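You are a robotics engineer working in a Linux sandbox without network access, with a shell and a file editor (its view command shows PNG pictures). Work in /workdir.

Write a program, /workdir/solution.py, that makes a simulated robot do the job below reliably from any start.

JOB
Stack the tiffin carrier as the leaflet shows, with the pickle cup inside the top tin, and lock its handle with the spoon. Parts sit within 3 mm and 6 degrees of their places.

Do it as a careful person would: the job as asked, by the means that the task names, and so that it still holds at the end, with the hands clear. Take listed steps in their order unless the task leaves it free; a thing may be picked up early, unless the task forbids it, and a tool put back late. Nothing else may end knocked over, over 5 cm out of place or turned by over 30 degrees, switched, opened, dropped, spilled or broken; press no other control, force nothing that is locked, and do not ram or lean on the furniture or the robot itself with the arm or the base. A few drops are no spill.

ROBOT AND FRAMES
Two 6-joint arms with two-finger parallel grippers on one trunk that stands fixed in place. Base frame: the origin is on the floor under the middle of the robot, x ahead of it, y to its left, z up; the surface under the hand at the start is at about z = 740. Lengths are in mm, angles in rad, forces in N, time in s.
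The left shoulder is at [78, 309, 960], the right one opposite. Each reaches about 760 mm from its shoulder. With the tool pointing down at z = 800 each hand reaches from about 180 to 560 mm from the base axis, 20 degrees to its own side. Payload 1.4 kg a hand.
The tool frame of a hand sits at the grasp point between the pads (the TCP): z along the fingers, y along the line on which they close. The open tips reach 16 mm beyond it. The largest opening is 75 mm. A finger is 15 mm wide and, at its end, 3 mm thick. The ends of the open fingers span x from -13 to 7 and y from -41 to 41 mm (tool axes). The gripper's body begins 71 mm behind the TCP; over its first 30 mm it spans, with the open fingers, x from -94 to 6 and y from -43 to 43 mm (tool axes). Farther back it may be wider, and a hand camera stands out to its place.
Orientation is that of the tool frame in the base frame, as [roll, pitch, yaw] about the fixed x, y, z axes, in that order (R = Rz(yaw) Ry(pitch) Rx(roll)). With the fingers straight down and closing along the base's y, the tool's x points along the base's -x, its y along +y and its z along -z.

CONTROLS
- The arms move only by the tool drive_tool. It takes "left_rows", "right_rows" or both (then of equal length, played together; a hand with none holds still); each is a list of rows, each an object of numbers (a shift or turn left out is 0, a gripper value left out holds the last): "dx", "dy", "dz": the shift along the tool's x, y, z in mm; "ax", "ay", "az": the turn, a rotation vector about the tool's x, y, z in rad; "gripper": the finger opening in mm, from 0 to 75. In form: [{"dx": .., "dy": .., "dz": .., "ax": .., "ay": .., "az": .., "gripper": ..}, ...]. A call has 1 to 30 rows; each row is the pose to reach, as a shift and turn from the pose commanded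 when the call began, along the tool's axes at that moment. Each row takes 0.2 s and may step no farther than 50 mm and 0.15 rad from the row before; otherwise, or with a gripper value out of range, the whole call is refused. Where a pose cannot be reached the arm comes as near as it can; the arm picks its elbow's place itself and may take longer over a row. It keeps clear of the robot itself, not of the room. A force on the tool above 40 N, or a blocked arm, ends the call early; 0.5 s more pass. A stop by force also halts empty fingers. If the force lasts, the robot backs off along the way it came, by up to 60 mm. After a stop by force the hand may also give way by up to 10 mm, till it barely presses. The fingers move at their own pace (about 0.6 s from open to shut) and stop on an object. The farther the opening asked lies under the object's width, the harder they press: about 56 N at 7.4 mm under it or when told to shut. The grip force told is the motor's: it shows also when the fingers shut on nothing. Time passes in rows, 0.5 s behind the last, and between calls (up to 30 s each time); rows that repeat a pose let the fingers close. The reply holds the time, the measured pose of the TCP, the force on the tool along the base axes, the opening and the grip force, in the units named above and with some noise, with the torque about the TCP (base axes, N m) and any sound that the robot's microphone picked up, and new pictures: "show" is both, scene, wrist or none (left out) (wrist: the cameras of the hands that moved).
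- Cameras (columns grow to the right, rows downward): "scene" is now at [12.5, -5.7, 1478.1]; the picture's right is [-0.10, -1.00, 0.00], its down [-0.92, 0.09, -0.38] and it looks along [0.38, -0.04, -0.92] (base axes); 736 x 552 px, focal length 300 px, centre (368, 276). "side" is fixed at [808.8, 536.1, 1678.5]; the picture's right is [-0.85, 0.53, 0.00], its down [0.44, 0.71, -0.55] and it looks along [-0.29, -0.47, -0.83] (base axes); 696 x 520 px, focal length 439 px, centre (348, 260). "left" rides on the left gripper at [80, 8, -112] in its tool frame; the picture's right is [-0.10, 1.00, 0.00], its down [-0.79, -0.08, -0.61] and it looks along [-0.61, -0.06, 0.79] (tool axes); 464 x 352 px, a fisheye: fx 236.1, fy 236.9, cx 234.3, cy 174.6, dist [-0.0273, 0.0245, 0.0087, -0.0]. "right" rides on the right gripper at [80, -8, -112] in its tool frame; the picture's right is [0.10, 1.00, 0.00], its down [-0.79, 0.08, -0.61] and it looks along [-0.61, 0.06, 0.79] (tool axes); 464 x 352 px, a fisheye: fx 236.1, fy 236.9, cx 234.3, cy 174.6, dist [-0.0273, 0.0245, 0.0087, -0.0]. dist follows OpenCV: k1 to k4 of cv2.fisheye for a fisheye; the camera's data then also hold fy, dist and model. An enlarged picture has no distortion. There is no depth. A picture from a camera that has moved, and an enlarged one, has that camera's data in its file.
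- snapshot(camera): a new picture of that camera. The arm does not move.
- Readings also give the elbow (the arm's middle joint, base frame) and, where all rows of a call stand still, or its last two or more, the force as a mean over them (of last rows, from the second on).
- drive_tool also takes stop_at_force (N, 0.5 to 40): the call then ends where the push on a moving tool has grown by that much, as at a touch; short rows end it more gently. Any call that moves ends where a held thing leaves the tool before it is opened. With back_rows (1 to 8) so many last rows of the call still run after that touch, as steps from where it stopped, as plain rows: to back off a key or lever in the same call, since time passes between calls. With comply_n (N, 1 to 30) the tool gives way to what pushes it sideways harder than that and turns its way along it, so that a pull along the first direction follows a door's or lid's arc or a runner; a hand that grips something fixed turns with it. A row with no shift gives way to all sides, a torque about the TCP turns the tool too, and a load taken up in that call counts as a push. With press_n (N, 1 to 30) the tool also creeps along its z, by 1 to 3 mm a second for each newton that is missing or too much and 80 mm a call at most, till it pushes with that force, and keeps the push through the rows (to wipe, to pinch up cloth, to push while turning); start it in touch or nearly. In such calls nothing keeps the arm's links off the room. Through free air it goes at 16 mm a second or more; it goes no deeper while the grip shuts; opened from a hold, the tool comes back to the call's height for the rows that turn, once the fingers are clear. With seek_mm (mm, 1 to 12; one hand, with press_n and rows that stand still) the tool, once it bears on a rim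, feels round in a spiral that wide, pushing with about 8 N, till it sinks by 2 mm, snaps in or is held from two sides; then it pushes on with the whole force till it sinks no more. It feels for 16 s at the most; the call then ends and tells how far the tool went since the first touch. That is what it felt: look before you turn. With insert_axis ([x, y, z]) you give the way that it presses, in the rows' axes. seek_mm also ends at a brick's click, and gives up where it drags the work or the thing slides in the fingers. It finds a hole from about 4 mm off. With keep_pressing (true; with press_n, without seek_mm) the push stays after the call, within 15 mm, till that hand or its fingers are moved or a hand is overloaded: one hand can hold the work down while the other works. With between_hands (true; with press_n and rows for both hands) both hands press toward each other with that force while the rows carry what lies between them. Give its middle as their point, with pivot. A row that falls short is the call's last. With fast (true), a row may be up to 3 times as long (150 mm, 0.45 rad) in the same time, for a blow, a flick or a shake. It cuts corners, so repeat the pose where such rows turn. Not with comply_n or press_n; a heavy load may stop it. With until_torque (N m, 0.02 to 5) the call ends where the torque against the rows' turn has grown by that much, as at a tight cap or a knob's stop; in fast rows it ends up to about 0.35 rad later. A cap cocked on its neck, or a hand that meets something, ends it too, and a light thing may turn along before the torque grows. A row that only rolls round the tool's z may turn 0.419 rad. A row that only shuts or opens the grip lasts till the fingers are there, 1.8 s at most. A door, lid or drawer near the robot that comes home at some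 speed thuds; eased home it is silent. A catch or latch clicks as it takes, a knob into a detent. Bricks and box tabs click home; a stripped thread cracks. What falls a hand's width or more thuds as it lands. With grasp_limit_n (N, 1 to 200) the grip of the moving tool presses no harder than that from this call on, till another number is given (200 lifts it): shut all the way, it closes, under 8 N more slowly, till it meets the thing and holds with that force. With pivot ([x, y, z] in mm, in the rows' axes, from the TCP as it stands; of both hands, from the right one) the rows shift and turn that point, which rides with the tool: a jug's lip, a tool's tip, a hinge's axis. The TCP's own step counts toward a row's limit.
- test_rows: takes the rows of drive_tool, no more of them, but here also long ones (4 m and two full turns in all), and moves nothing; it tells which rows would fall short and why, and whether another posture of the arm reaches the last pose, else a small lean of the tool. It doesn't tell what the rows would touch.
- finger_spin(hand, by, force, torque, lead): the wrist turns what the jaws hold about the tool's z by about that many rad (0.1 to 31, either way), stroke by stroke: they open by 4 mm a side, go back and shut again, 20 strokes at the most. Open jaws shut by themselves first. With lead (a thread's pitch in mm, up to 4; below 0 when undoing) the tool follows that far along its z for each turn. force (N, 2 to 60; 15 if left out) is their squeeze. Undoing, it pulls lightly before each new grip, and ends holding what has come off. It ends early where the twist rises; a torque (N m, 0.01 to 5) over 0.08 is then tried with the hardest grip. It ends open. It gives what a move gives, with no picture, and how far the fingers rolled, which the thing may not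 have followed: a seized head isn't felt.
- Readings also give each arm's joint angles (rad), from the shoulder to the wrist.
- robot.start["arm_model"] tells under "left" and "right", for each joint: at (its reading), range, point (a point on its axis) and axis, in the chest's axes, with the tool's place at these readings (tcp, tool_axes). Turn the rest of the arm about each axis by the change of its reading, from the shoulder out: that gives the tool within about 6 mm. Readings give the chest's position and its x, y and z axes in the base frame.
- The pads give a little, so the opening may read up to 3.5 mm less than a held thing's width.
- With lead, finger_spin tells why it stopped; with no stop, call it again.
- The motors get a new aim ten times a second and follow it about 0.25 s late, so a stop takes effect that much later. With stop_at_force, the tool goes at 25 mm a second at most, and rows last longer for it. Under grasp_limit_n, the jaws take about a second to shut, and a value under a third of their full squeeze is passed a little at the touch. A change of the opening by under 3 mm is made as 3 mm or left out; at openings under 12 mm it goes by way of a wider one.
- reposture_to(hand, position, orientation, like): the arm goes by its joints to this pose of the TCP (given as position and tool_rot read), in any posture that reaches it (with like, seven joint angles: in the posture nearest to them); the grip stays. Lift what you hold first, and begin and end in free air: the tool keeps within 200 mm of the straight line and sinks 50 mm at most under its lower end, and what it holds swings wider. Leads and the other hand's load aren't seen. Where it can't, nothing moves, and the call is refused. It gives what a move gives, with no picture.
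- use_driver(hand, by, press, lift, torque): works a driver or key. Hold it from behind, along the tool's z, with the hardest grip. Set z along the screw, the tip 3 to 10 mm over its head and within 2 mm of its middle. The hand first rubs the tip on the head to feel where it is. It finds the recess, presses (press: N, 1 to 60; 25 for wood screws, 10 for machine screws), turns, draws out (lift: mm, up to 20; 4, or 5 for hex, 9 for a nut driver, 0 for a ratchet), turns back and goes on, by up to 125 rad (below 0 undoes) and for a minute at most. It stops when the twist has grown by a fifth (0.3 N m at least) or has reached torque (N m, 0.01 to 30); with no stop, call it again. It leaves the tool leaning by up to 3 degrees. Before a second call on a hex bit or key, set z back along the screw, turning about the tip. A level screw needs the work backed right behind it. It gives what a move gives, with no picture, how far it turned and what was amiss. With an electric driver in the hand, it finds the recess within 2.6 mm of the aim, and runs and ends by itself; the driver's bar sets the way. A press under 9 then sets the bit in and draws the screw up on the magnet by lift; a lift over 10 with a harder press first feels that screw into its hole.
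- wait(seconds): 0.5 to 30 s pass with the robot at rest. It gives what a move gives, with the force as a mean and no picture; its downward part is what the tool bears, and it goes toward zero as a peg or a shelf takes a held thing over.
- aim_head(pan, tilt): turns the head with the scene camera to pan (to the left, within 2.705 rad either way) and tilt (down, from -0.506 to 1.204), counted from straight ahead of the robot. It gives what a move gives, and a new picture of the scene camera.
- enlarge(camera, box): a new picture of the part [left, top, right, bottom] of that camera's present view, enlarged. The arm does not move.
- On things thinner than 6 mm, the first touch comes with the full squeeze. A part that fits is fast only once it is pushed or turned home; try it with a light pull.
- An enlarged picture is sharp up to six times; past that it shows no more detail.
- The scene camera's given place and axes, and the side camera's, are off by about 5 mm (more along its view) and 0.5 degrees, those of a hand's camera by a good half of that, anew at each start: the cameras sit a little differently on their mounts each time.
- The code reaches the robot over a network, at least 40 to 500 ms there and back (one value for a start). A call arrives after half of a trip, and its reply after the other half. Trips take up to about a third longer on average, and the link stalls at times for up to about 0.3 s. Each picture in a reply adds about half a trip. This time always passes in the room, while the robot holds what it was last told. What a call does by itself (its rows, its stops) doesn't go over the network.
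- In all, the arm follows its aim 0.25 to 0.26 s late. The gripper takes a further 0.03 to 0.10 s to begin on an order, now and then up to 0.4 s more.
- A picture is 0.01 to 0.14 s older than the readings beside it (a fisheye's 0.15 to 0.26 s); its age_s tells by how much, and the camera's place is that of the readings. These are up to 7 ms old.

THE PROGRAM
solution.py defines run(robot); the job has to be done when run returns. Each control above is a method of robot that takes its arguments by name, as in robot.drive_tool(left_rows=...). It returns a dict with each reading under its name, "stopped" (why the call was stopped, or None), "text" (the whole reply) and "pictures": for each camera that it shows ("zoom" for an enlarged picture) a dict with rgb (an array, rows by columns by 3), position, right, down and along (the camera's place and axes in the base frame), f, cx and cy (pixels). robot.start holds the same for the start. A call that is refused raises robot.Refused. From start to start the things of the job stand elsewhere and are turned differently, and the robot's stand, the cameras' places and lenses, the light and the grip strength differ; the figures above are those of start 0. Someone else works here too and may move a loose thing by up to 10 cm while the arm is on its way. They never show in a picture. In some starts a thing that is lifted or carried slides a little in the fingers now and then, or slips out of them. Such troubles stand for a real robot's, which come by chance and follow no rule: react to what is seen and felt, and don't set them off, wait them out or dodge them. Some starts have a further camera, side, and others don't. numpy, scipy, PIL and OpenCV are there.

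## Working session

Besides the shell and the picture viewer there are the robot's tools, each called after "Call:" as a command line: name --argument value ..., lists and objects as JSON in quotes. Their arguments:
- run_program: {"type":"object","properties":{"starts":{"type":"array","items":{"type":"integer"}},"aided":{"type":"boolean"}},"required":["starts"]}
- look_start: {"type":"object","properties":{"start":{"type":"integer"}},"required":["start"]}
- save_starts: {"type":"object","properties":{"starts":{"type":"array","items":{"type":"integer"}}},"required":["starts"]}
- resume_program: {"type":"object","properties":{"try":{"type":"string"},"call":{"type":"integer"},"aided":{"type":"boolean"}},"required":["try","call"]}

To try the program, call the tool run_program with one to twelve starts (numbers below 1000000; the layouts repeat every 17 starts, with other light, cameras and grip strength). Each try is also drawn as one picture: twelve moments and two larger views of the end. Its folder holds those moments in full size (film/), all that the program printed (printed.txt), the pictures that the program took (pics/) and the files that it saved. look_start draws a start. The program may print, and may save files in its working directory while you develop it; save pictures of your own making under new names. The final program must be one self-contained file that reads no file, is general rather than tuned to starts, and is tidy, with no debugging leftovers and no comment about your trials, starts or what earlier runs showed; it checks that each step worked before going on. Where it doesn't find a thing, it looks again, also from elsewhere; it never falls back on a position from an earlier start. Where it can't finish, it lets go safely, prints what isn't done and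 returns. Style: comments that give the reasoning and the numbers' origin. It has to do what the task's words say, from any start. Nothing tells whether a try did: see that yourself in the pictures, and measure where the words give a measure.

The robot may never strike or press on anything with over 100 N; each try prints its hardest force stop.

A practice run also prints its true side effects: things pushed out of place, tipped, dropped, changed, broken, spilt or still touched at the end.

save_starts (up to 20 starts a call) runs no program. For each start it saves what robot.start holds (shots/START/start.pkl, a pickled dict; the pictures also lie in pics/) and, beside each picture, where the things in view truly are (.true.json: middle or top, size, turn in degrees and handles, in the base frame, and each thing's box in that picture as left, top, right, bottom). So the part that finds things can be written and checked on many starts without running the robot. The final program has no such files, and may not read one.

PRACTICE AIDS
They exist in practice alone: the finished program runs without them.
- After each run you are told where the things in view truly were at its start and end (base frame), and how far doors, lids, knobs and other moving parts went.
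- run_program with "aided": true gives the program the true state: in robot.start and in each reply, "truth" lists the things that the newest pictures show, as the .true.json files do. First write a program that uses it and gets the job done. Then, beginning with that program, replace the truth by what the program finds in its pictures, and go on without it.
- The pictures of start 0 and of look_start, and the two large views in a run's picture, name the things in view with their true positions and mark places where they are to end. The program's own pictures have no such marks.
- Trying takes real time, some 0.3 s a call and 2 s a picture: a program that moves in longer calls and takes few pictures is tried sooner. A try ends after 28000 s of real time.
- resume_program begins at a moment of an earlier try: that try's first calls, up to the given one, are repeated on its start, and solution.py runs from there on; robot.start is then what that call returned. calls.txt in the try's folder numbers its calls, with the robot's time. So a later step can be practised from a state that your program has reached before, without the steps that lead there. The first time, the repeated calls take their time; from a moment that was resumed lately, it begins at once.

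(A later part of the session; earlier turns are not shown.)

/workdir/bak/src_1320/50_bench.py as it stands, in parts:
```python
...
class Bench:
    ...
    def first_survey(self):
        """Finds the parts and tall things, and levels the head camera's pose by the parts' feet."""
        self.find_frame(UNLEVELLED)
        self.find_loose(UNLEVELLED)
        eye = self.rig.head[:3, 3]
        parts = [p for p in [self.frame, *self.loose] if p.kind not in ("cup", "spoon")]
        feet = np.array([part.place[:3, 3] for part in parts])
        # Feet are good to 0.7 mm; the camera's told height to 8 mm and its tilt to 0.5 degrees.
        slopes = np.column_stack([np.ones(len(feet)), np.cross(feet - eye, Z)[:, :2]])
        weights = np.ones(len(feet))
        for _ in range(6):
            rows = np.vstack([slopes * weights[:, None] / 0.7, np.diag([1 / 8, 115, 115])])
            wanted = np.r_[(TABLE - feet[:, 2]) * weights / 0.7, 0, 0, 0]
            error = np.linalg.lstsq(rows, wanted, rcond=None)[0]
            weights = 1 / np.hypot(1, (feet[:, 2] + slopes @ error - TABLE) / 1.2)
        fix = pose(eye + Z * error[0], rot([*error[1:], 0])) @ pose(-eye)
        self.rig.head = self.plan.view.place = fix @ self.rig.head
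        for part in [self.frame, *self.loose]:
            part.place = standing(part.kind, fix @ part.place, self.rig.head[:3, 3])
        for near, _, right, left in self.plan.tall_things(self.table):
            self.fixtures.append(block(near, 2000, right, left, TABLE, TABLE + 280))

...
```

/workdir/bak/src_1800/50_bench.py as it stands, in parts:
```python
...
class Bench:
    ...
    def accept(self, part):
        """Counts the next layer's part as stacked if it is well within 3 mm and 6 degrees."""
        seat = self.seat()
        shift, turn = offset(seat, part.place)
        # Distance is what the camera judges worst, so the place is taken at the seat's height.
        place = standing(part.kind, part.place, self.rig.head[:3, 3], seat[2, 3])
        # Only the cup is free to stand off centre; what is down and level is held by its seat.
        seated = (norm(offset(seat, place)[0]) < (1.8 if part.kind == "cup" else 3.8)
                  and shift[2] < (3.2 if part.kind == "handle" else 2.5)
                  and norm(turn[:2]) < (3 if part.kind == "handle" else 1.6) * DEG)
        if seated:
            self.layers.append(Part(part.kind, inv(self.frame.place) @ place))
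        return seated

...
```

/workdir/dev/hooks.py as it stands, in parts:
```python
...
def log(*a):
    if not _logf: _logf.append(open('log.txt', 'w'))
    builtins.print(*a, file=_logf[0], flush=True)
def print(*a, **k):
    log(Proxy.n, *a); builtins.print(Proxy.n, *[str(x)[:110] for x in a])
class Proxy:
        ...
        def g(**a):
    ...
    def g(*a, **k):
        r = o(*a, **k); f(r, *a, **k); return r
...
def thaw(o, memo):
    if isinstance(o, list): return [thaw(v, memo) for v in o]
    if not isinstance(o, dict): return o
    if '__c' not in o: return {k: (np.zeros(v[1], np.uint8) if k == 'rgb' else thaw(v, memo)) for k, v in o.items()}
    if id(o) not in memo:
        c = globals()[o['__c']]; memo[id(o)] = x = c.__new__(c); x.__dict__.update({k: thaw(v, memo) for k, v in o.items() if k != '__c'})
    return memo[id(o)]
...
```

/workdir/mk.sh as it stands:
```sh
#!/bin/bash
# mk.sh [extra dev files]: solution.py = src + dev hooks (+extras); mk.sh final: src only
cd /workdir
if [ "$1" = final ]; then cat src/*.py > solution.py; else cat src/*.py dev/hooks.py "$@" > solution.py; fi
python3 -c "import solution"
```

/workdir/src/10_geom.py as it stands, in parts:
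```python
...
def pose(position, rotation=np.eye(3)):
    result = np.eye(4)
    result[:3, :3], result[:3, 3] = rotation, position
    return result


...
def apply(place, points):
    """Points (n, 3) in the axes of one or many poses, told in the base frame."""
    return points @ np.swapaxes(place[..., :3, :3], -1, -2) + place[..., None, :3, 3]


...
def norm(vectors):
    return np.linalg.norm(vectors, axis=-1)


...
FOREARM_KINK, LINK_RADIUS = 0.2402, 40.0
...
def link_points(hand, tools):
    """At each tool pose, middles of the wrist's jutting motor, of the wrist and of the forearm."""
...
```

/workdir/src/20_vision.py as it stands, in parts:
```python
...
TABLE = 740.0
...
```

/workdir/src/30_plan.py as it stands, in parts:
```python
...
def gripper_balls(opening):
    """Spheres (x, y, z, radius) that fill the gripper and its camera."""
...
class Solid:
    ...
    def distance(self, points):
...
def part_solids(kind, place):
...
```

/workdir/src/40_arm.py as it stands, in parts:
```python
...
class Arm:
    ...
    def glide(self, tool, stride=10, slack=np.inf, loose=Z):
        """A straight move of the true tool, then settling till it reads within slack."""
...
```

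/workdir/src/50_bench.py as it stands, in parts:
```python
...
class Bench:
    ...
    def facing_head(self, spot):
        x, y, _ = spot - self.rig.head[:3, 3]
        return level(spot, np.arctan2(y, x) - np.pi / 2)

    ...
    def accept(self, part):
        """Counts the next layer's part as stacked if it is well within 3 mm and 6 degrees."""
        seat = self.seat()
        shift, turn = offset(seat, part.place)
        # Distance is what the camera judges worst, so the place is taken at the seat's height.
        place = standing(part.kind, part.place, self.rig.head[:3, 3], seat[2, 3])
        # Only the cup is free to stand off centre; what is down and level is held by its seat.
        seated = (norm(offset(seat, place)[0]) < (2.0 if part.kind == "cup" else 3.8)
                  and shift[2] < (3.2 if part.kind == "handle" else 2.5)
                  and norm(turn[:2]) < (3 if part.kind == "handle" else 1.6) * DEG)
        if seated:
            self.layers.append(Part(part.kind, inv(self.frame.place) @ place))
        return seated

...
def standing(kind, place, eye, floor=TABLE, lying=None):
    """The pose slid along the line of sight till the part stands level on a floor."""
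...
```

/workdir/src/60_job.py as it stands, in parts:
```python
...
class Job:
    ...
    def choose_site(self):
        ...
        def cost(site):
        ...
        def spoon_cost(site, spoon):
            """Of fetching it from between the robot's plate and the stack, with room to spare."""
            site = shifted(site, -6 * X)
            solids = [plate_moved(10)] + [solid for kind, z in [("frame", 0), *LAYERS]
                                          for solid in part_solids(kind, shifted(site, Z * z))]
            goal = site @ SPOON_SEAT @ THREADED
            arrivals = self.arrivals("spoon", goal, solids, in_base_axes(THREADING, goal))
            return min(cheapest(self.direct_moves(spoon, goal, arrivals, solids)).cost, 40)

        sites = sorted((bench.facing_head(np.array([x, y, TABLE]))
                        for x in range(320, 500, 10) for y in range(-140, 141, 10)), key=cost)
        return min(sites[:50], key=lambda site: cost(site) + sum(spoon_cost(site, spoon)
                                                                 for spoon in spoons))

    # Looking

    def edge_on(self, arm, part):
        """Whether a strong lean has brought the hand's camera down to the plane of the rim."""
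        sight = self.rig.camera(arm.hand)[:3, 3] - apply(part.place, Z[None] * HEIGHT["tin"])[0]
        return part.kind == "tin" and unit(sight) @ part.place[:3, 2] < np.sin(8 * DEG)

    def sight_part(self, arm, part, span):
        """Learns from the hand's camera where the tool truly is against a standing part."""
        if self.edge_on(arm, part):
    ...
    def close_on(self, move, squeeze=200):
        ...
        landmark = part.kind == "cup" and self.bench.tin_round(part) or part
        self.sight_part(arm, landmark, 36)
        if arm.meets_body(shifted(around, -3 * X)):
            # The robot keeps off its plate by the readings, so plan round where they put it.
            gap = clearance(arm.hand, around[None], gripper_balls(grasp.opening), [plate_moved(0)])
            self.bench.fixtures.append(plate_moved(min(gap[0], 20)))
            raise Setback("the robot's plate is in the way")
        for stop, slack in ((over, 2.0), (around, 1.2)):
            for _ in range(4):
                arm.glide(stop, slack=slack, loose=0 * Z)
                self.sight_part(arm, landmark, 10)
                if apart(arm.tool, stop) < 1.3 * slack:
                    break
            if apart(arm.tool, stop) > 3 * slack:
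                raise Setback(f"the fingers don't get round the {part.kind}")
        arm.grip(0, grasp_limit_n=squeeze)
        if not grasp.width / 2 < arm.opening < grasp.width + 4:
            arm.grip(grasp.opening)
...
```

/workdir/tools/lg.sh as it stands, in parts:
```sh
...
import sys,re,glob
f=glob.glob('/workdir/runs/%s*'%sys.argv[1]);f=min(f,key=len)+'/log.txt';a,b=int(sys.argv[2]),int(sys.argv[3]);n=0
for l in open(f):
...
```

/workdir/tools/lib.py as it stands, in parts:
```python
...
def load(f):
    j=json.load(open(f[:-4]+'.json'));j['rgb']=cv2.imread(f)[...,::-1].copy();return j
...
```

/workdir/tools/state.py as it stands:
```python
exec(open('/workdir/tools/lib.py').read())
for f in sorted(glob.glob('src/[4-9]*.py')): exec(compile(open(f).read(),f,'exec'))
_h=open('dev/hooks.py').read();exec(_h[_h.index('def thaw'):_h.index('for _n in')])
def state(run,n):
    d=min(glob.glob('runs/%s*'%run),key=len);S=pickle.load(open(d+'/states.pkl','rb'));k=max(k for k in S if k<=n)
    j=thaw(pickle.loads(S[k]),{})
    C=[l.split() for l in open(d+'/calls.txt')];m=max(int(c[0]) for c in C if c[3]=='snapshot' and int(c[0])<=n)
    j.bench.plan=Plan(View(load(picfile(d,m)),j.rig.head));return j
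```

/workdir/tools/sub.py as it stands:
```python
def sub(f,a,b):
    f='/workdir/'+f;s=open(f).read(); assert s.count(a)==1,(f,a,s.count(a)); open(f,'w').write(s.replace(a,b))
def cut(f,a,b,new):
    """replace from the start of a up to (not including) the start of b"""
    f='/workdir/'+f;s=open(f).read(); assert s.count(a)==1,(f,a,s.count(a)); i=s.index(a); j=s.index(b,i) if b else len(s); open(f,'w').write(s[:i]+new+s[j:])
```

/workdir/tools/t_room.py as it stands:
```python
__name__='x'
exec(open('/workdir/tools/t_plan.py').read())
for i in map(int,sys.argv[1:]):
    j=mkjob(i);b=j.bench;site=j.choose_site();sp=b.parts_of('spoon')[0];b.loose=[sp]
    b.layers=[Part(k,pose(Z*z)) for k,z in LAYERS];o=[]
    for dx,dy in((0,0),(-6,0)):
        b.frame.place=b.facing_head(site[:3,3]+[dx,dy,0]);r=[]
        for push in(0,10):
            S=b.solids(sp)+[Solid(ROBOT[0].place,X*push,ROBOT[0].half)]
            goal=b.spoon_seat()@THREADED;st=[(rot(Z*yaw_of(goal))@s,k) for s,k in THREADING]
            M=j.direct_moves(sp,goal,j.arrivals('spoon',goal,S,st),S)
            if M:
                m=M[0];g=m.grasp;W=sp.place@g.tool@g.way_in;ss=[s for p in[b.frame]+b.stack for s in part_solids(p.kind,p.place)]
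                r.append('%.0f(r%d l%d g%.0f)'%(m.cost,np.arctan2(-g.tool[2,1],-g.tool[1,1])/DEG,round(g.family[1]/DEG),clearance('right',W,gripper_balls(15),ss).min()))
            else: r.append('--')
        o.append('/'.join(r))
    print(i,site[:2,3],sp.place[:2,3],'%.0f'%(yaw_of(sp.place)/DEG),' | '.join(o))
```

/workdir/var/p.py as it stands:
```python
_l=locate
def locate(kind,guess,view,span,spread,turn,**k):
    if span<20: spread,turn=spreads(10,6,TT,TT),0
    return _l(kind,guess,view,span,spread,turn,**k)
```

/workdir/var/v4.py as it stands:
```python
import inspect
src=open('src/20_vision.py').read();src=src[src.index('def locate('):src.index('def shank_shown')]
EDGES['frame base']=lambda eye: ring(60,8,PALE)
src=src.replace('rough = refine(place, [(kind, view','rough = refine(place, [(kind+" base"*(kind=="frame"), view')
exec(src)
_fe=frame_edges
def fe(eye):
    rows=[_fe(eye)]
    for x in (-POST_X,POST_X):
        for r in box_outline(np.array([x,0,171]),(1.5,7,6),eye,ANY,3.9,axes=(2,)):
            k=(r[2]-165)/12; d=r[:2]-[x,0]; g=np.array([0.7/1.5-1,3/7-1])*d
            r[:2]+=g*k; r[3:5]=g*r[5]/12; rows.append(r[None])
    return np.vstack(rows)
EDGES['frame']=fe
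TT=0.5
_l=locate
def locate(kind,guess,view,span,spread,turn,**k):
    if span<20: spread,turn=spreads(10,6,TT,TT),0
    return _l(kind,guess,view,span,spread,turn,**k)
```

```bash
cd /workdir && cat > tools/t_gap.py <<'E'
exec(open('/workdir/tools/state.py').read())
# least modelled gap of links / upper gripper to the stack at each sighting
out=[]
for d in sorted(glob.glob('runs/'+sys.argv[1]+'*')):
    L=pickle.load(open(d+'/log.pkl','rb'));S=pickle.load(open(d+'/states.pkl','rb'));cache={}
    for e in L:
        if e['who']=='seen' and e['n']>min(S):
            k=max(k for k in S if k<=e['n'])
            if k not in cache: b=thaw(pickle.loads(S[k]),{}).bench;cache[k]=[s for p in[b.frame]+b.stack for s in part_solids(p.kind,p.place)]
            P=link_points(e['hand'],e['tool'][None])[0];g=np.min([s.distance(P)-LINK_RADIUS for s in cache[k]],axis=0)
            B=gripper_balls(15);B=B[B[:,2]<-70];Q=apply(e['tool'],B[:,:3]);h=np.min([s.distance(Q)-B[:,3] for s in cache[k]],axis=0)
            out.append((g.min(),int(g.argmin()),h.min(),B[h.argmin()],d[5:],e['n']))
for a in sorted(out,key=lambda a:a[0])[:12]: print('link %.1f pt %d'%a[:2],*a[4:])
seen=set()
for a in sorted(out,key=lambda a:a[2]):
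    if (a[4],a[5]//30) not in seen and len(seen)<6: seen.add((a[4],a[5]//30));print('gripper %.1f'%a[2],*a[3:])
E
python3 tools/t_gap.py 039
```

```text
link -10.5 pt 0 039_start49 488
link -5.9 pt 0 039_start49 490
link -5.6 pt 0 039_start49 493
link -4.4 pt 0 039_start49 440
link -3.1 pt 0 039_start49 435
link 1.5 pt 0 039_start49 443
link 2.4 pt 0 039_start49 448
link 2.4 pt 0 039_start49 502
link 4.2 pt 0 039_start49 455
link 5.0 pt 0 039_start49 452
link 8.0 pt 0 039_start38 450
link 9.0 pt 0 039_start38 446
gripper -5.0 [-83. -30. -79.  14.] 039_start49 435
gripper 3.8 [ -5. -10. -79.  14.] 039_start40 241
gripper 4.6 [  -5.    0. -124.   11.] 039_start36 131
gripper 4.9 [-83. -30. -79.  14.] 039_start49 484
gripper 5.7 [  -5.    0. -124.   11.] 039_start40 157
gripper 7.3 [ -5. -30. -79.  14.] 039_start47 242
```

```bash
cd /workdir && sed -i 's/site = shifted(site, -6 \* X)/site = shifted(site, -12 * X)/' src/60_job.py && echo base; python3 tools/t_chain.py spoon | cut -c1-190 | tail -14; for t in 0.5 1.0; do (echo TT=$t; cat var/p.py) > var/v4.py; echo $t; python3 tools/t_chain.py spoon var/v4.py | cut -c1-190| tail -14; done;  python3 tools/t_room.py 6 13 15
```

```text
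base
runs/036_start11 [453, 456, 459, 463] [0.85, 0.84, 0.81, 0.86] [11.9  1.8  0.4] [8.7 0.4 0.1]
runs/039_start35 [460, 464, 466, 470, 473] [0.71, 0.74, 0.71, 0.71, 0.77] [5.9 7.3 2.  0.7] [7.9 6.1 1.5 0.1]
runs/039_start35 [631, 634, 636, 638] [0.85, 0.9, 0.81, 0.88] [0.7 2.3 3.6] [ 0.4 10.2  5.4]
runs/039_start35 [644, 649, 651, 655] [0.73, 0.9, 0.9, 1.0] [2.5 0.8 1.4] [4.8 0.2 0.2]
runs/039_start38 [503, 507, 510, 512] [0.91, 0.97, 0.94, 0.98] [1.2 3.5 1.6] [0.2 2.3 1. ]
runs/039_start40 [527, 530, 533, 538, 541] [0.81, 0.78, 0.86, 0.8, 0.81] [1.1 1.7 0.7 1.3] [0.4 3.2 2.5 0.3]
runs/039_start49 [435, 440, 443, 448, 452, 455] [0.77, 0.74, 0.73, 0.7, 0.74, 0.79] [4.3 1.5 4.1 3.9 1.3] [0.9 0.6 2.6 3.9 0.3]
runs/039_start49 [484, 488, 490, 493, 497, 502] [0.74, 0.73, 0.74, 0.74, 0.82, 0.84] [12.1  3.   0.9  3.2  0.2] [2.7 1.  0.5 4.7 0.3]
runs/039_start8 [646, 649, 652, 656] [1.0, 1.0, 1.0, 1.0] [2.5 3.5 0.8] [0.3 0.2 0.1]
160 rms shift 2.18 turn 1.67 share 0.885
0.5
runs/036_start11 [453, 456, 459, 463] [0.85, 0.76, 0.72, 0.74] [5.  1.5 2.7] [0.4 0.2 0.2]
runs/039_start49 [435, 440, 443, 448, 452, 455] [0.77, 0.71, 0.72, 0.68, 0.67, 0.68] [3.9 0.7 2.4 1.  8.8] [0.3 0.2 0.3 0.3 0.1]
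runs/039_start49 [484, 488, 490, 493, 497, 502] [0.74, 0.68, 0.69, 0.71, 0.67, 0.67] [9.7 3.5 1.3 7.  2.9] [0.7 0.5 0.2 0.3 0.4]
runs/039_start8 [646, 649, 652, 656] [1.0, 1.0, 1.0, 1.0] [2.5 3.5 0.9] [0.2 0.2 0.1]
160 rms shift 1.87 turn 0.23 share 0.881
1.0
runs/036_start11 [453, 456, 459, 463] [0.85, 0.75, 0.73, 0.73] [5.  1.4 2.8] [0.4 0.3 0.2]
runs/039_start49 [435, 440, 443, 448, 452, 455] [0.77, 0.69, 0.71, 0.69, 0.68, 0.7] [4.1 1.2 1.6 1.1 1.6] [0.8 0.7 0.6 0.4 0.5]
runs/039_start49 [484, 488, 490, 493, 497, 502] [0.74, 0.69, 0.69, 0.71, 0.71, 0.72] [9.9 3.3 1.2 8.1 0.5] [0.8 0.6 0.2 1.4 1.3]
runs/039_start8 [646, 649, 652, 656] [1.0, 1.0, 1.0, 1.0] [2.5 3.5 0.8] [0.3 0.2 0.1]
160 rms shift 1.77 turn 0.37 share 0.881
6 [370. -30.] [196.   1.] -105 6(r-37 l10 g14)/7(r-37 l10 g14) | 6(r-29 l10 g35)/7(r-37 l10 g11)
13 [360. -20.] [188.   3.] -93 5(r-37 l10 g14)/7(r-37 l10 g14) | 6(r-37 l10 g11)/7(r-37 l10 g11)
15 [350.   0.] [203.  42.] -113 --/-- | --/--
```

```bash
cd /workdir && python3 - <<'E'
exec(open('tools/sub.py').read())
cut('src/60_job.py','''        sites = sorted((bench.facing_head''','''    # Looking
''','''        best, least = None, np.inf
        for site in sorted((bench.facing_head(np.array([x, y, TABLE]))
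                            for x in range(320, 500, 10) for y in range(-140, 141, 10)), key=cost):
            if cost(site) < least - 2:  # no way with the spoon costs less than that
                total = cost(site) + sum(spoon_cost(site, spoon) for spoon in spoons)
                if total < least:
                    best, least = site, total
        return best

''')
E
time (python3 tools/t_room.py 1 4 6 8 9 10 12 13 > /tmp/a1 & python3 tools/t_room.py 15 16 3 11 2 0 5 7 14 > /tmp/a2; wait); cat /tmp/a1 /tmp/a2
```

```text
1 [380.   0.] [207. 123.] -98 2(r-45 l20 g24)/2(r-45 l20 g24) | 2(r-45 l20 g21)/2(r-45 l20 g21)
4 [350.   0.] [198. -99.] -88 3(r-45 l30 g25)/3(r-45 l30 g25) | 3(r-45 l30 g25)/3(r-45 l30 g25)
6 [370. -30.] [196.   1.] -105 6(r-37 l10 g14)/7(r-37 l10 g14) | 6(r-29 l10 g35)/7(r-37 l10 g11)
8 [360.   0.] [181. 210.] -90 3(r-52 l30 g26)/5(r-52 l30 g26) | 3(r-52 l30 g20)/5(r-52 l30 g20)
9 [340. -30.] [209.  99.] -94 3(r-29 l20 g28)/3(r-29 l20 g28) | 3(r-29 l20 g24)/3(r-29 l20 g24)
10 [370.   0.] [194. -52.] -75 3(r-29 l30 g24)/4(r-29 l30 g24) | 3(r-29 l30 g20)/4(r-29 l30 g20)
12 [350.   0.] [202. 190.] -98 3(r-45 l30 g27)/3(r-45 l20 g18) | 3(r-45 l30 g23)/3(r-45 l30 g23)
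13 [360. -20.] [188.   3.] -93 5(r-37 l10 g14)/7(r-37 l10 g14) | 6(r-37 l10 g11)/7(r-37 l10 g11)
15 [390. -20.] [203.  42.] -113 4(r-45 l10 g11)/5(r-45 l10 g11) | 5(r-45 l10 g10)/5(r-45 l10 g10)
16 [370.   0.] [215. -43.] -92 2(r-22 l20 g33)/3(r-29 l30 g28) | 3(r-22 l20 g28)/3(r-29 l30 g22)
3 [370.   0.] [244.  38.] -95 2(r-14 l20 g30)/2(r-14 l20 g30) | 2(r-14 l20 g24)/2(r-14 l20 g24)
11 [360.   0.] [257. 147.] -96 2(r-14 l20 g39)/2(r-14 l20 g39) | 2(r-7 l20 g41)/2(r-14 l20 g33)
2 [370.  10.] [261. 136.] -90 2(r-7 l20 g41)/2(r-7 l20 g41) | 2(r-7 l20 g38)/2(r-7 l20 g38)
0 [410.   0.] [313.  73.] -101 2(r-7 l20 g22)/2(r-7 l20 g22) | 3(r-7 l20 g16)/3(r-7 l20 g16)
5 [410.   0.] [292.  59.] -93 2(r-7 l20 g34)/2(r-7 l20 g34) | 2(r-7 l20 g28)/2(r-7 l20 g28)
7 [410.   0.] [293.   0.] -80 2(r-7 l20 g29)/2(r-7 l20 g29) | 2(r-7 l20 g24)/2(r-7 l20 g24)
14 [400.   0.] [294. 103.] -90 2(r-7 l20 g36)/2(r-7 l20 g36) | 2(r-7 l20 g31)/2(r-7 l20 g31)
real	0m53.401s
user	1m21.266s
sys	0m0.228s
```

```bash
cd /workdir && cp -r src bak/src_2230 && cat tools/t_cup2.py && python3 tools/t_cup2.py 039 | cut -c1-220
```

```text
exec(open('/workdir/tools/lib.py').read())
for d in sorted(glob.glob('runs/%s*'%sys.argv[1])):
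    L=pickle.load(open(d+'/log.pkl','rb'))
    last=None
    for i,e in enumerate(L):
        if e['who']=='seen' and e.get('load')=='cup': last=i
        if e.get('kind')=='cup in tin' and e['share']>.7 and last is not None and e['who']=='examine':
            s=L[last];tin=[x for x in L[:last] if x.get('kind')=='tin'][-1]
            err=e['fit'][:3,3]-e['guess'][:3,3];T=s['tool']
            x=unit(T[:3,0]*[1,1,0]);y=unit(T[:3,1]*[1,1,0])
            sight=tin['cam'][:3,3]-apply(tin['fit'],Z[None]*48)[0]
            print(d[5:],s['hand'],'lean %.0f'%np.degrees(np.arccos(-T[2,2])),'err',err,'toolx %.1f tooly %.1f'%(err@x,err@y),'x',x,'elev %.0f'%np.degrees(np.arcsin(unit(sight)[2])))
            last=None
039_start34 left lean 20 err [-0.7  2.1 -0.3] toolx 2.2 tooly -0.0 x [-0.3  0.9 -0. ] elev 28
039_start34 right lean 20 err [ 1.4  1.2 -0.3] toolx -1.5 tooly -1.1 x [-0.2 -1.  -0. ] elev 28
039_start35 left lean 20 err [ 0.6  0.1 -0.4] toolx -0.1 tooly 0.6 x [-0.3  0.9 -0. ] elev 28
039_start36 left lean 20 err [ 0.9  1.9 -0.4] toolx 1.7 tooly 1.1 x [-0.1  1.  -0. ] elev 27
039_start36 right lean 20 err [ 1.  -0.2 -0.5] toolx -0.4 tooly -1.0 x [-0.5 -0.8 -0. ] elev 27
039_start37 left lean 20 err [ 0.5 -0.6 -0.4] toolx -0.7 tooly 0.4 x [-0.2  1.  -0. ] elev 27
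039_start38 left lean 20 err [ 1.3 -2.6 -0.2] toolx -2.9 tooly 0.3 x [-0.4  0.9 -0. ] elev 29
039_start38 right lean 20 err [ 0.5  0.5 -0.2] toolx -0.4 tooly -0.6 x [ 0.2 -1.  -0. ] elev 28
039_start40 right lean 30 err [ 1.2 -1.8 -0.4] toolx 2.0 tooly -0.8 x [ 0.2 -1.  -0. ] elev 18
039_start40 left lean 20 err [ 1.   0.1 -0.4] toolx -0.3 tooly 1.0 x [-0.4  0.9 -0. ] elev 27
039_start41 left lean 20 err [ 0.3  0.7 -0.3] toolx 0.6 tooly 0.5 x [-0.3  1.  -0. ] elev 28
039_start43 left lean 20 err [ 0.5  0.6 -0.4] toolx 0.4 tooly 0.6 x [-0.3  0.9 -0. ] elev 27
039_start46 left lean 20 err [ 0.3  1.3 -0.3] toolx 1.2 tooly 0.7 x [-0.3  1.  -0. ] elev 27
039_start47 left lean 20 err [ 1.8  1.2 -0.4] toolx 0.6 tooly 2.1 x [-0.3  1.  -0. ] elev 28
039_start47 right lean 20 err [ 1.2  0.7 -0.4] toolx -1.1 tooly -0.8 x [-0.4 -0.9 -0. ] elev 28
039_start49 left lean 20 err [-0.2  1.9 -0.4] toolx 1.9 tooly 0.4 x [-0.3  1.  -0. ] elev 26
039_start8 left lean 20 err [ 0.6  0.5 -0.4] toolx 0.4 tooly 0.7 x [-0.3  1.  -0. ] elev 25
```

```bash
cd /workdir && cat > tools/t_cup3.py <<'E'
exec(open('/workdir/tools/state.py').read())
R=[]
for d in sorted(glob.glob('runs/03[69]*')+glob.glob('runs/04*')):
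    if not os.path.exists(d+'/log.pkl'): continue
    L=pickle.load(open(d+'/log.pkl','rb'));tin=None;was=None
    for e in L:
        if e['who']!='examine' or not e['truth']: continue
        if e['kind']=='frame': fr=e['fit']
        if e['kind']=='tin' and e['share']>.7 and abs(e['fit'][2,3]-837.8)<4: tin=standing('tin',e['fit'],e['cam'][:3,3],fr[2,3]+97.8)[:2,3]
        if e['kind']=='cup in tin' and e['share']>.7 and tin is not None:
            g=lambda n:np.array(max((t for t in e['truth'] if t['name']==n),key=lambda t:t['centre'][2])['centre'][:2],float)
            try: c,f,t=g('pickle cup'),g('tiffin frame'),g('tiffin tin')
            except ValueError: continue
            if was is not None and (c==was).all(): continue
            was=c;ax=(fr@pose(Z*102.5))[:3,3];ce=standing('cup',e['fit'],e['cam'][:3,3],ax[2])[:2,3]
            if norm(c-f)<6: R.append(np.r_[ce-ax[:2],c-f,ce-tin,c-t,tin-ax[:2],t-f])
R=np.array(R);np.set_printoptions(precision=2);print(len(R))
for i,n in enumerate(('cup-frame','cup-tin','tin-frame')):
    a,b=R[:,4*i:4*i+2],R[:,4*i+2:4*i+4];print(n,'est',a.mean(0),'true',b.mean(0),b.std(0),'est-true',(a-b).mean(0),'sd',(a-b).std(0))
E
python3 tools/t_cup3.py
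```

```text
28
cup-frame est [1.09 0.49] true [1.18 0.5 ] [0.66 1.64] est-true [-0.09 -0.01] sd [0.39 0.38]
cup-tin est [0.86 0.12] true [0.18 0.25] [0.71 1.45] est-true [ 0.68 -0.13] sd [0.36 0.39]
tin-frame est [0.23 0.37] true [1.   0.25] [0.27 0.69] est-true [-0.77  0.12] sd [0.33 0.35]
```

```bash
cd /workdir && cat > tools/t_end.py <<'E'
exec(open('/workdir/tools/state.py').read())
import re,collections
np.set_printoptions(precision=2)
S=collections.defaultdict(list);T=collections.defaultdict(list)
for d in sorted(glob.glob('runs/'+sys.argv[1]+'*')):
    txt=open(d+'/log.txt').read()
    for m in re.finditer(r'SEATED\? \d+ (\d) (\w+) \[(.*?)\] \[(.*?)\]\n +-> True',txt): S[int(m[1]),m[2]].append(np.array((m[3]+' '+m[4]).split(),float))
    L=[e for e in pickle.load(open(d+'/log.pkl','rb')) if e.get('truth')]
    if not L: continue
    tr=L[-1]['truth'];f=[t for t in tr if t['name']=='tiffin frame'][0]
    P=sorted((t for t in tr if norm(np.subtract(t['centre'][:2],f['centre'][:2]))<30 and t is not f),key=lambda t:t['centre'][2])
    for t in P: T[round(t['centre'][2]/6)*6,t['name']].append(np.r_[np.subtract(t['centre'][:2],f['centre'][:2]),(t['yaw']-f['yaw']+90)%180-90,t['tilt']])
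for k,v in S.items(): print(k,'est mean',np.mean(v,0),'sd',np.std(v,0))
for k,v in sorted(T.items()): print(k,len(v),'true mean',np.mean(v,0),'max',np.abs(v).max(0))
E
python3 tools/t_end.py 039
```

```text
(0, 'tin') est mean [-0.06  0.32 -0.86  0.28  0.45  0.04] sd [0.37 0.55 0.47 0.2  0.18 0.13]
(1, 'lid') est mean [ 0.8   0.4   0.01 -0.22  0.12  0.  ] sd [0.56 0.39 0.51 0.11 0.14 0.  ]
(2, 'tin') est mean [-0.    0.44 -0.52  0.28  0.36  0.02] sd [0.32 0.32 0.51 0.17 0.19 0.19]
(3, 'lid') est mean [ 0.88  0.03  0.05 -0.18  0.01  0.  ] sd [0.64 0.58 0.41 0.07 0.16 0.  ]
(4, 'tin') est mean [ 0.18  0.53 -0.46  0.26  0.25 -0.07] sd [0.28 0.69 0.35 0.09 0.16 0.25]
(5, 'cup') est mean [ 0.64  0.57 -0.37  0.21  0.63  0.  ] sd [0.42 0.65 0.07 0.14 0.17 0.  ]
(6, 'lid') est mean [ 1.11  0.17  0.09 -0.13  0.02  0.  ] sd [0.68 0.61 0.44 0.1  0.11 0.  ]
(7, 'handle') est mean [-1.19 -0.03  2.18  0.05  2.11 -0.1 ] sd [0.55 0.48 0.25 0.15 0.16 0.32]
(768, 'tiffin tin') 12 true mean [0.75 0.42 0.   0.  ] max [1. 1. 1. 0.]
(786, 'tin lid') 12 true mean [0.67 0.58 9.08 0.  ] max [ 2.  2. 89.  0.]
(816, 'tiffin tin') 12 true mean [0.75 0.25 0.08 0.  ] max [1. 1. 1. 0.]
(834, 'tin lid') 12 true mean [  0.83   0.25 -13.5    0.  ] max [ 2.  2. 63.  0.]
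(852, 'pickle cup') 12 true mean [ 0.83  0.92 15.08  0.  ] max [ 2.  2. 89.  0.]
(864, 'tiffin tin') 12 true mean [0.83 0.5  0.17 0.  ] max [1. 2. 1. 0.]
(876, 'tin lid') 12 true mean [1.25 0.5  0.33 0.  ] max [ 2.  2. 72.  0.]
(894, 'locking spoon') 12 true mean [ -1.67 -19.42  -0.08   3.5 ] max [ 6. 20.  1. 15.]
(912, 'carrying handle') 12 true mean [0.08 1.   0.08 0.  ] max [1. 2. 1. 0.]
```

```bash
cd /workdir && python3 - <<'E'
exec(open('tools/sub.py').read())
sub('src/50_bench.py','(2.0 if part.kind == "cup" else 3.8)','(1.8 if part.kind == "cup" else 3.8)')
sub('src/60_job.py','''            for _ in range(4):
                arm.glide(frame.place''','''            for _ in range(6):
                arm.glide(frame.place''')
sub('src/60_job.py','''            for _ in range(4):
                arm.glide(stop''','''            for _ in range(5):
                arm.glide(stop''')
E
grep -h '!!' runs/0[23]*/log.txt | sed 's/[0-9.-]\+//g' | cut -c1-150 | sort | uniq -c | sort -rn | head -20; grep -l "slipped" runs/*/printed.txt; grep -H "in hand off" runs/039*/log.txt | python3 -c "
import sys,re,numpy as np
for l in sys.stdin:
    v=np.array(re.findall(r'-?\d+\.\d*',l.split('off')[1]),float)
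    if np.linalg.norm(v[:3])>5.5 or np.linalg.norm(v[3:])>7: print(l.strip()[:120])
" | head -20; ./mk.sh
```

```text
     25    !!  None ["right hand out of reach, approached as far as the arm can: row  (row : the arm would meet the robot's body; short by  mm and  rad)"]
      8    !!  None ['right hand out of reach, approached as far as the arm can: row  (row : the arm would meet the other arm; short by  mm and  rad)']
      4    !!  None ["left hand out of reach, approached as far as the arm can: row  (row : the arm would meet the robot's body; short by  mm and  rad)"]
      3    !!  stopped in row  (right hand): the arm was blocked; the commanded pose is now the measured one ['stopped in row  (right hand): the arm was block
      3    !!  stopped in row  (left hand): the arm was blocked; the commanded pose is now the measured one ['stopped in row  (left hand): the arm was blocked
      2    !!  stopped in row  (right hand): the held thing left the tool; the commanded pose is now the measured one ['stopped in row  (right hand): the held
      2    !!  stopped in row  (right hand): the force on the tool passed its limit at  N (the readings are from after the stop); the commanded pose is now th
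      1    !!  stopped in row  (left hand): the held thing left the tool; the commanded pose is now the measured one ['stopped in row  (left hand): the held t
      1    !!  stopped in row  (left hand): the force on the tool passed its limit at  N (the readings are from after the stop); the commanded pose is now the
      1    !!  None ['the right forearm leant on something, up to  N']
      1    !!  None ['left hand out of reach, approached as far as the arm can: row  (row : the arm would meet the other arm; short by  mm and  rad)']
      1    !!  None ['heard: thud']
runs/039_start35/log.txt:     in hand off [-4.1 -3.  -5.1] [ 1.3 -6.9  2.6]
runs/039_start35/log.txt:     in hand off [-4.7 -4.2 -6.8] [ 1.  -8.8  3.6]
runs/039_start38/log.txt:     in hand off [-2.7 -2.8 -5.9] [-0.2 -5.7  2.6]
runs/039_start38/log.txt:     in hand off [-3.7 -3.  -5.9] [ 0.1 -7.5  2.7]
runs/039_start38/log.txt:     in hand off [-3.3 -3.1 -6.2] [ 0.3 -6.8  2.6]
runs/039_start40/log.txt:     in hand off [-3.5 -1.5 -5. ] [ 1.3 -2.9  0.9]
runs/039_start41/log.txt:     in hand off [ 0.2  0.7 14.3] [-0.3 -2.1 -0.2]
runs/039_start41/log.txt:     in hand off [ 0.2  0.6 15. ] [-0.7 -2.4 -0.8]
runs/039_start41/log.txt:     in hand off [ 2.5 -0.2  5.3] [ 0.   0.8 -0.1]
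runs/039_start41/log.txt:     in hand off [ 2.5 -0.1  5.3] [-0.1  1.  -0.1]
runs/039_start41/log.txt:     in hand off [ 2.5 -0.2  5.3] [-0.   0.9 -0.2]
runs/039_start41/log.txt:     in hand off [ 2.5 -0.1  5.2] [-0.   0.8 -0.2]
runs/039_start41/log.txt:     in hand off [ 2.6 -0.3  5.2] [ 0.1  0.4 -0.2]
runs/039_start46/log.txt:     in hand off [ 1.3  1.4 -6.7] [ 0.5 -3.2 -1.2]
runs/039_start47/log.txt:     in hand off [-2.8 -1.8 -0.7] [ 6.7 -3.8 -0.3]
runs/039_start47/log.txt:     in hand off [-2.7 -2.1 -2.7] [ 8.8 -3.7 -0.8]
runs/039_start47/log.txt:     in hand off [-3.  -2.4 -3.2] [ 8.8 -4.3 -0.5]
runs/039_start8/log.txt:     in hand off [-5.2 -3.8 -2.1] [ 1.3 -6.3  2.9]
```

```bash
cd /workdir && grep -H "held thing left\|other arm" runs/0[23]*/log.txt | cut -c1-110; grep -n -B12 -A14 "0.2  0.7 14.3" runs/039_start41/log.txt | cut -c1-170 | sed 's/  */ /g'
```

```text
runs/021_start3/log.txt:   !! 254 stopped in row 7 (left hand): the held thing left the tool; the commanded po
runs/021_start3/log.txt:258 Trying again: the left arm was stopped: stopped in row 7 (left hand): the held thi
runs/021_start3/log.txt:   !! 280 stopped in row 6 (right hand): the held thing left the tool; the commanded p
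runs/021_start3/log.txt:283 Trying again: the right arm was stopped: stopped in row 6 (right hand): the held t
runs/034_start0/log.txt:   !! 179 stopped in row 7 (right hand): the held thing left the tool; the commanded p
runs/034_start0/log.txt:179 Trying again: the right arm was stopped: stopped in row 7 (right hand): the held t
runs/034_start9/log.txt:   !! 460 None ['right hand out of reach, approached as far as the arm can: row 13 (ro
runs/034_start9/log.txt:   !! 463 None ['right hand out of reach, approached as far as the arm can: row 2 (row
runs/034_start9/log.txt:   !! 466 None ['right hand out of reach, approached as far as the arm can: row 2 (row
runs/034_start9/log.txt:   !! 467 None ['right hand out of reach, approached as far as the arm can: row 2 (row
runs/034_start9/log.txt:   !! 470 None ['right hand out of reach, approached as far as the arm can: row 2 (row
runs/034_start9/log.txt:   !! 474 None ['right hand out of reach, approached as far as the arm can: row 2 (row
runs/034_start9/log.txt:   !! 477 None ['right hand out of reach, approached as far as the arm can: row 2 (row
runs/034_start9/log.txt:   !! 478 None ['left hand out of reach, approached as far as the arm can: row 1 (row 
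runs/034_start9/log.txt:   !! 479 None ['right hand out of reach, approached as far as the arm can: row 2 (row
40- 65 examine frame 0.86/0.69 [567.4 99.3 739.7] t0.1 y-85 d[ 0. 0. -0.1] r[ 0. -0. 0.] F[0 0 0] T 567 101 740 y-84 t0
41- 66 examine tin 0.12/0.12 [550.1 103.8 738.7] t4.3 y-78 d[-17.4 4.4 -6.1] r[ 4.3 -0.1 6.4] F[0 0 0] T 556 -68 740 y23 t0
42- 67 examine tin 0.10/0.10 [555.3 107.5 767.3] t6.4 y-86 d[-12.2 8.1 0.6] r[ 6.4 0.2 -1.5] F[0 0 0] T 529 279 740 y-52 t0
43-TAKE 68 t=106 frame left [567.4 99.3 739.7] -> [400. 0. 740.] lean 30 cost 2.1 -90
44- 70 sight_part frame 0.79/0.79 [558.9 107.6 729.8] t2.9 y-82 d[ -8.6 8.3 -10. ] r[0.5 3. 3.2] F[-4 2 -2] T 567 101 740 y-84 t0
45- 74 sight_part frame 0.71/0.71 [567.8 102.5 741.4] t0.2 y-85 d[0.4 3.1 1.6] r[0.1 0.2 0.3] F[ 1 -1 1] T 567 101 740 y-84 t0
46- 76 sight_part frame 0.73/0.73 [567.1 99.5 740.4] t0.2 y-85 d[-0.4 0.2 0.7] r[ 0.1 0.3 -0.2] F[-3 1 -1] T 567 101 740 y-84 t0
47- 79 sight_part frame 0.68/0.68 [566.4 98.4 739.5] t0.4 y-84 d[-1. -1. -0.3] r[ 0.3 -0. 0.7] F[-2 -1 -1] T 567 101 740 y-84 t0
48- 83 sight_part frame 0.68/0.68 [567.5 98.3 739.9] t0.5 y-86 d[ 0. -1.1 0.2] r[-0.4 -0.1 -1. ] F[ 4 -1 1] T 567 101 740 y-84 t0
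49- 86 sight_part frame 0.68/0.68 [567.3 99.7 739.2] t0.1 y-85 d[-0.2 0.3 -0.6] r[-0. 0. 0.1] F[1 0 0] T 567 101 740 y-84 t0
50- grip 87 0 -> 2.8 shift [-1.9 -4.1 4.4] skew [-0.6 -3.4 -3.1] sag [-0.1 -0.7 -3.4 -0.8 1.5 -0.3] F [-2.4 1.4 -0.8]
51- 89 sight_load frame 0.73/0.64 [563. 104.2 765. ] t1.1 y-85 d[ 6. 1.4 -12.2] r[ 0.4 -2.1 0.3] F[-8 3 -5] T 562 104 764 y-84 t1
52: in hand off [ 0.2 0.7 14.3] [-0.3 -2.1 -0.2]
53- 91 sight_load frame 0.79/0.69 [393.5 8.6 776.3] t2.0 y-92 d[ 0.3 -0.1 -0.6] r[-0. -0.3 0.7] F[ 2 -2 -1] T 392 0 778 y-93 t1
54- in hand off [ 0.2 0.6 15. ] [-0.7 -2.4 -0.8]
55- 92 watch frame 0.89/0.75 [390.2 1.9 778. ] t0.7 y-93 d[-3.3 -6.7 1.7] r[-0.9 -1.3 -1.8] F[ 2 -2 -1] T 392 0 778 y-93 t1
56- 97 watch frame 0.91/0.76 [397.9 1.8 752. ] t0.5 y-92 d[ 0.4 0.2 -0.1] r[ 0. -0. -0.1] F[ 2 -1 -1] T 400 1 752 y-92 t1
57- grip 99 24 -> 23.8 shift [-5.7 -6. 2.9] skew [-1.1 -2.9 -3.3] sag [ -0.3 -11.7 -8.5 -14.7 -1.2 5.8] F [ 0.8 -0.7 0.8]
58- 102 examine frame 0.93/0.72 [399.2 0.4 739.9] t0.3 y-92 d[-0.8 0.4 -0.1] r[ 0.1 -0.3 -0.4] F[1 0 0] T 401 0 740 y-92 t0
59- 103 examine tin 0.58/0.58 [368.5 1.5 760.5] t0.6 y-81 d[-30.7 1.1 15.6] r[-0.1 -0.3 11.7] F[1 0 0] T 556 -68 740 y23 t0
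60- 104 examine tin 0.15/0.15 [383.8 13.6 767.6] t11.7 y-88 d[-15.5 13.2 0.7] r[ 9.3 -6.8 3.8] F[1 0 0] T 556 -68 740 y23 t0
61-TAKE 105 t=174 tin right [552.7 -69.1 740. ] -> [399.2 0.4 744.9] lean 50 cost 4.1 [1.7 1. ]
62- grip 106 22 -> 22.0 shift [-0.7 -0.1 0. ] skew [ 0. -0.2 -0. ] sag [ 0.3 -0.7 -1.2 -0.2 -0.1 -0.2] F [-0.3 0.3 -0.4]
63- 108 sight_part tin 0.95/0.95 [557.2 -65.4 735.2] t0.7 y24 d[ 4.5 3.6 -4.8] r[0.1 0.7 1.9] F[-2 -1 1] T 556 -68 740 y23 t0
64- 113 sight_part tin 0.89/0.87 [552.6 -68.8 741.4] t0.2 y23 d[-0.1 0.3 1.4] r[ 0.2 -0. 0.9] F[-1 0 0] T 556 -68 740 y23 t0
65- grip 116 0 -> 3.6 shift [-8.8 -3.4 3.5] skew [-0.3 -0.6 -2.7] sag [-2.9 -1.1 -1.9 -2. 5.9 1.7] F [-2.2 -0.2 -0.5]
66- in hand off [-0.1 0. -0.2] [0. 0. 0.]
```

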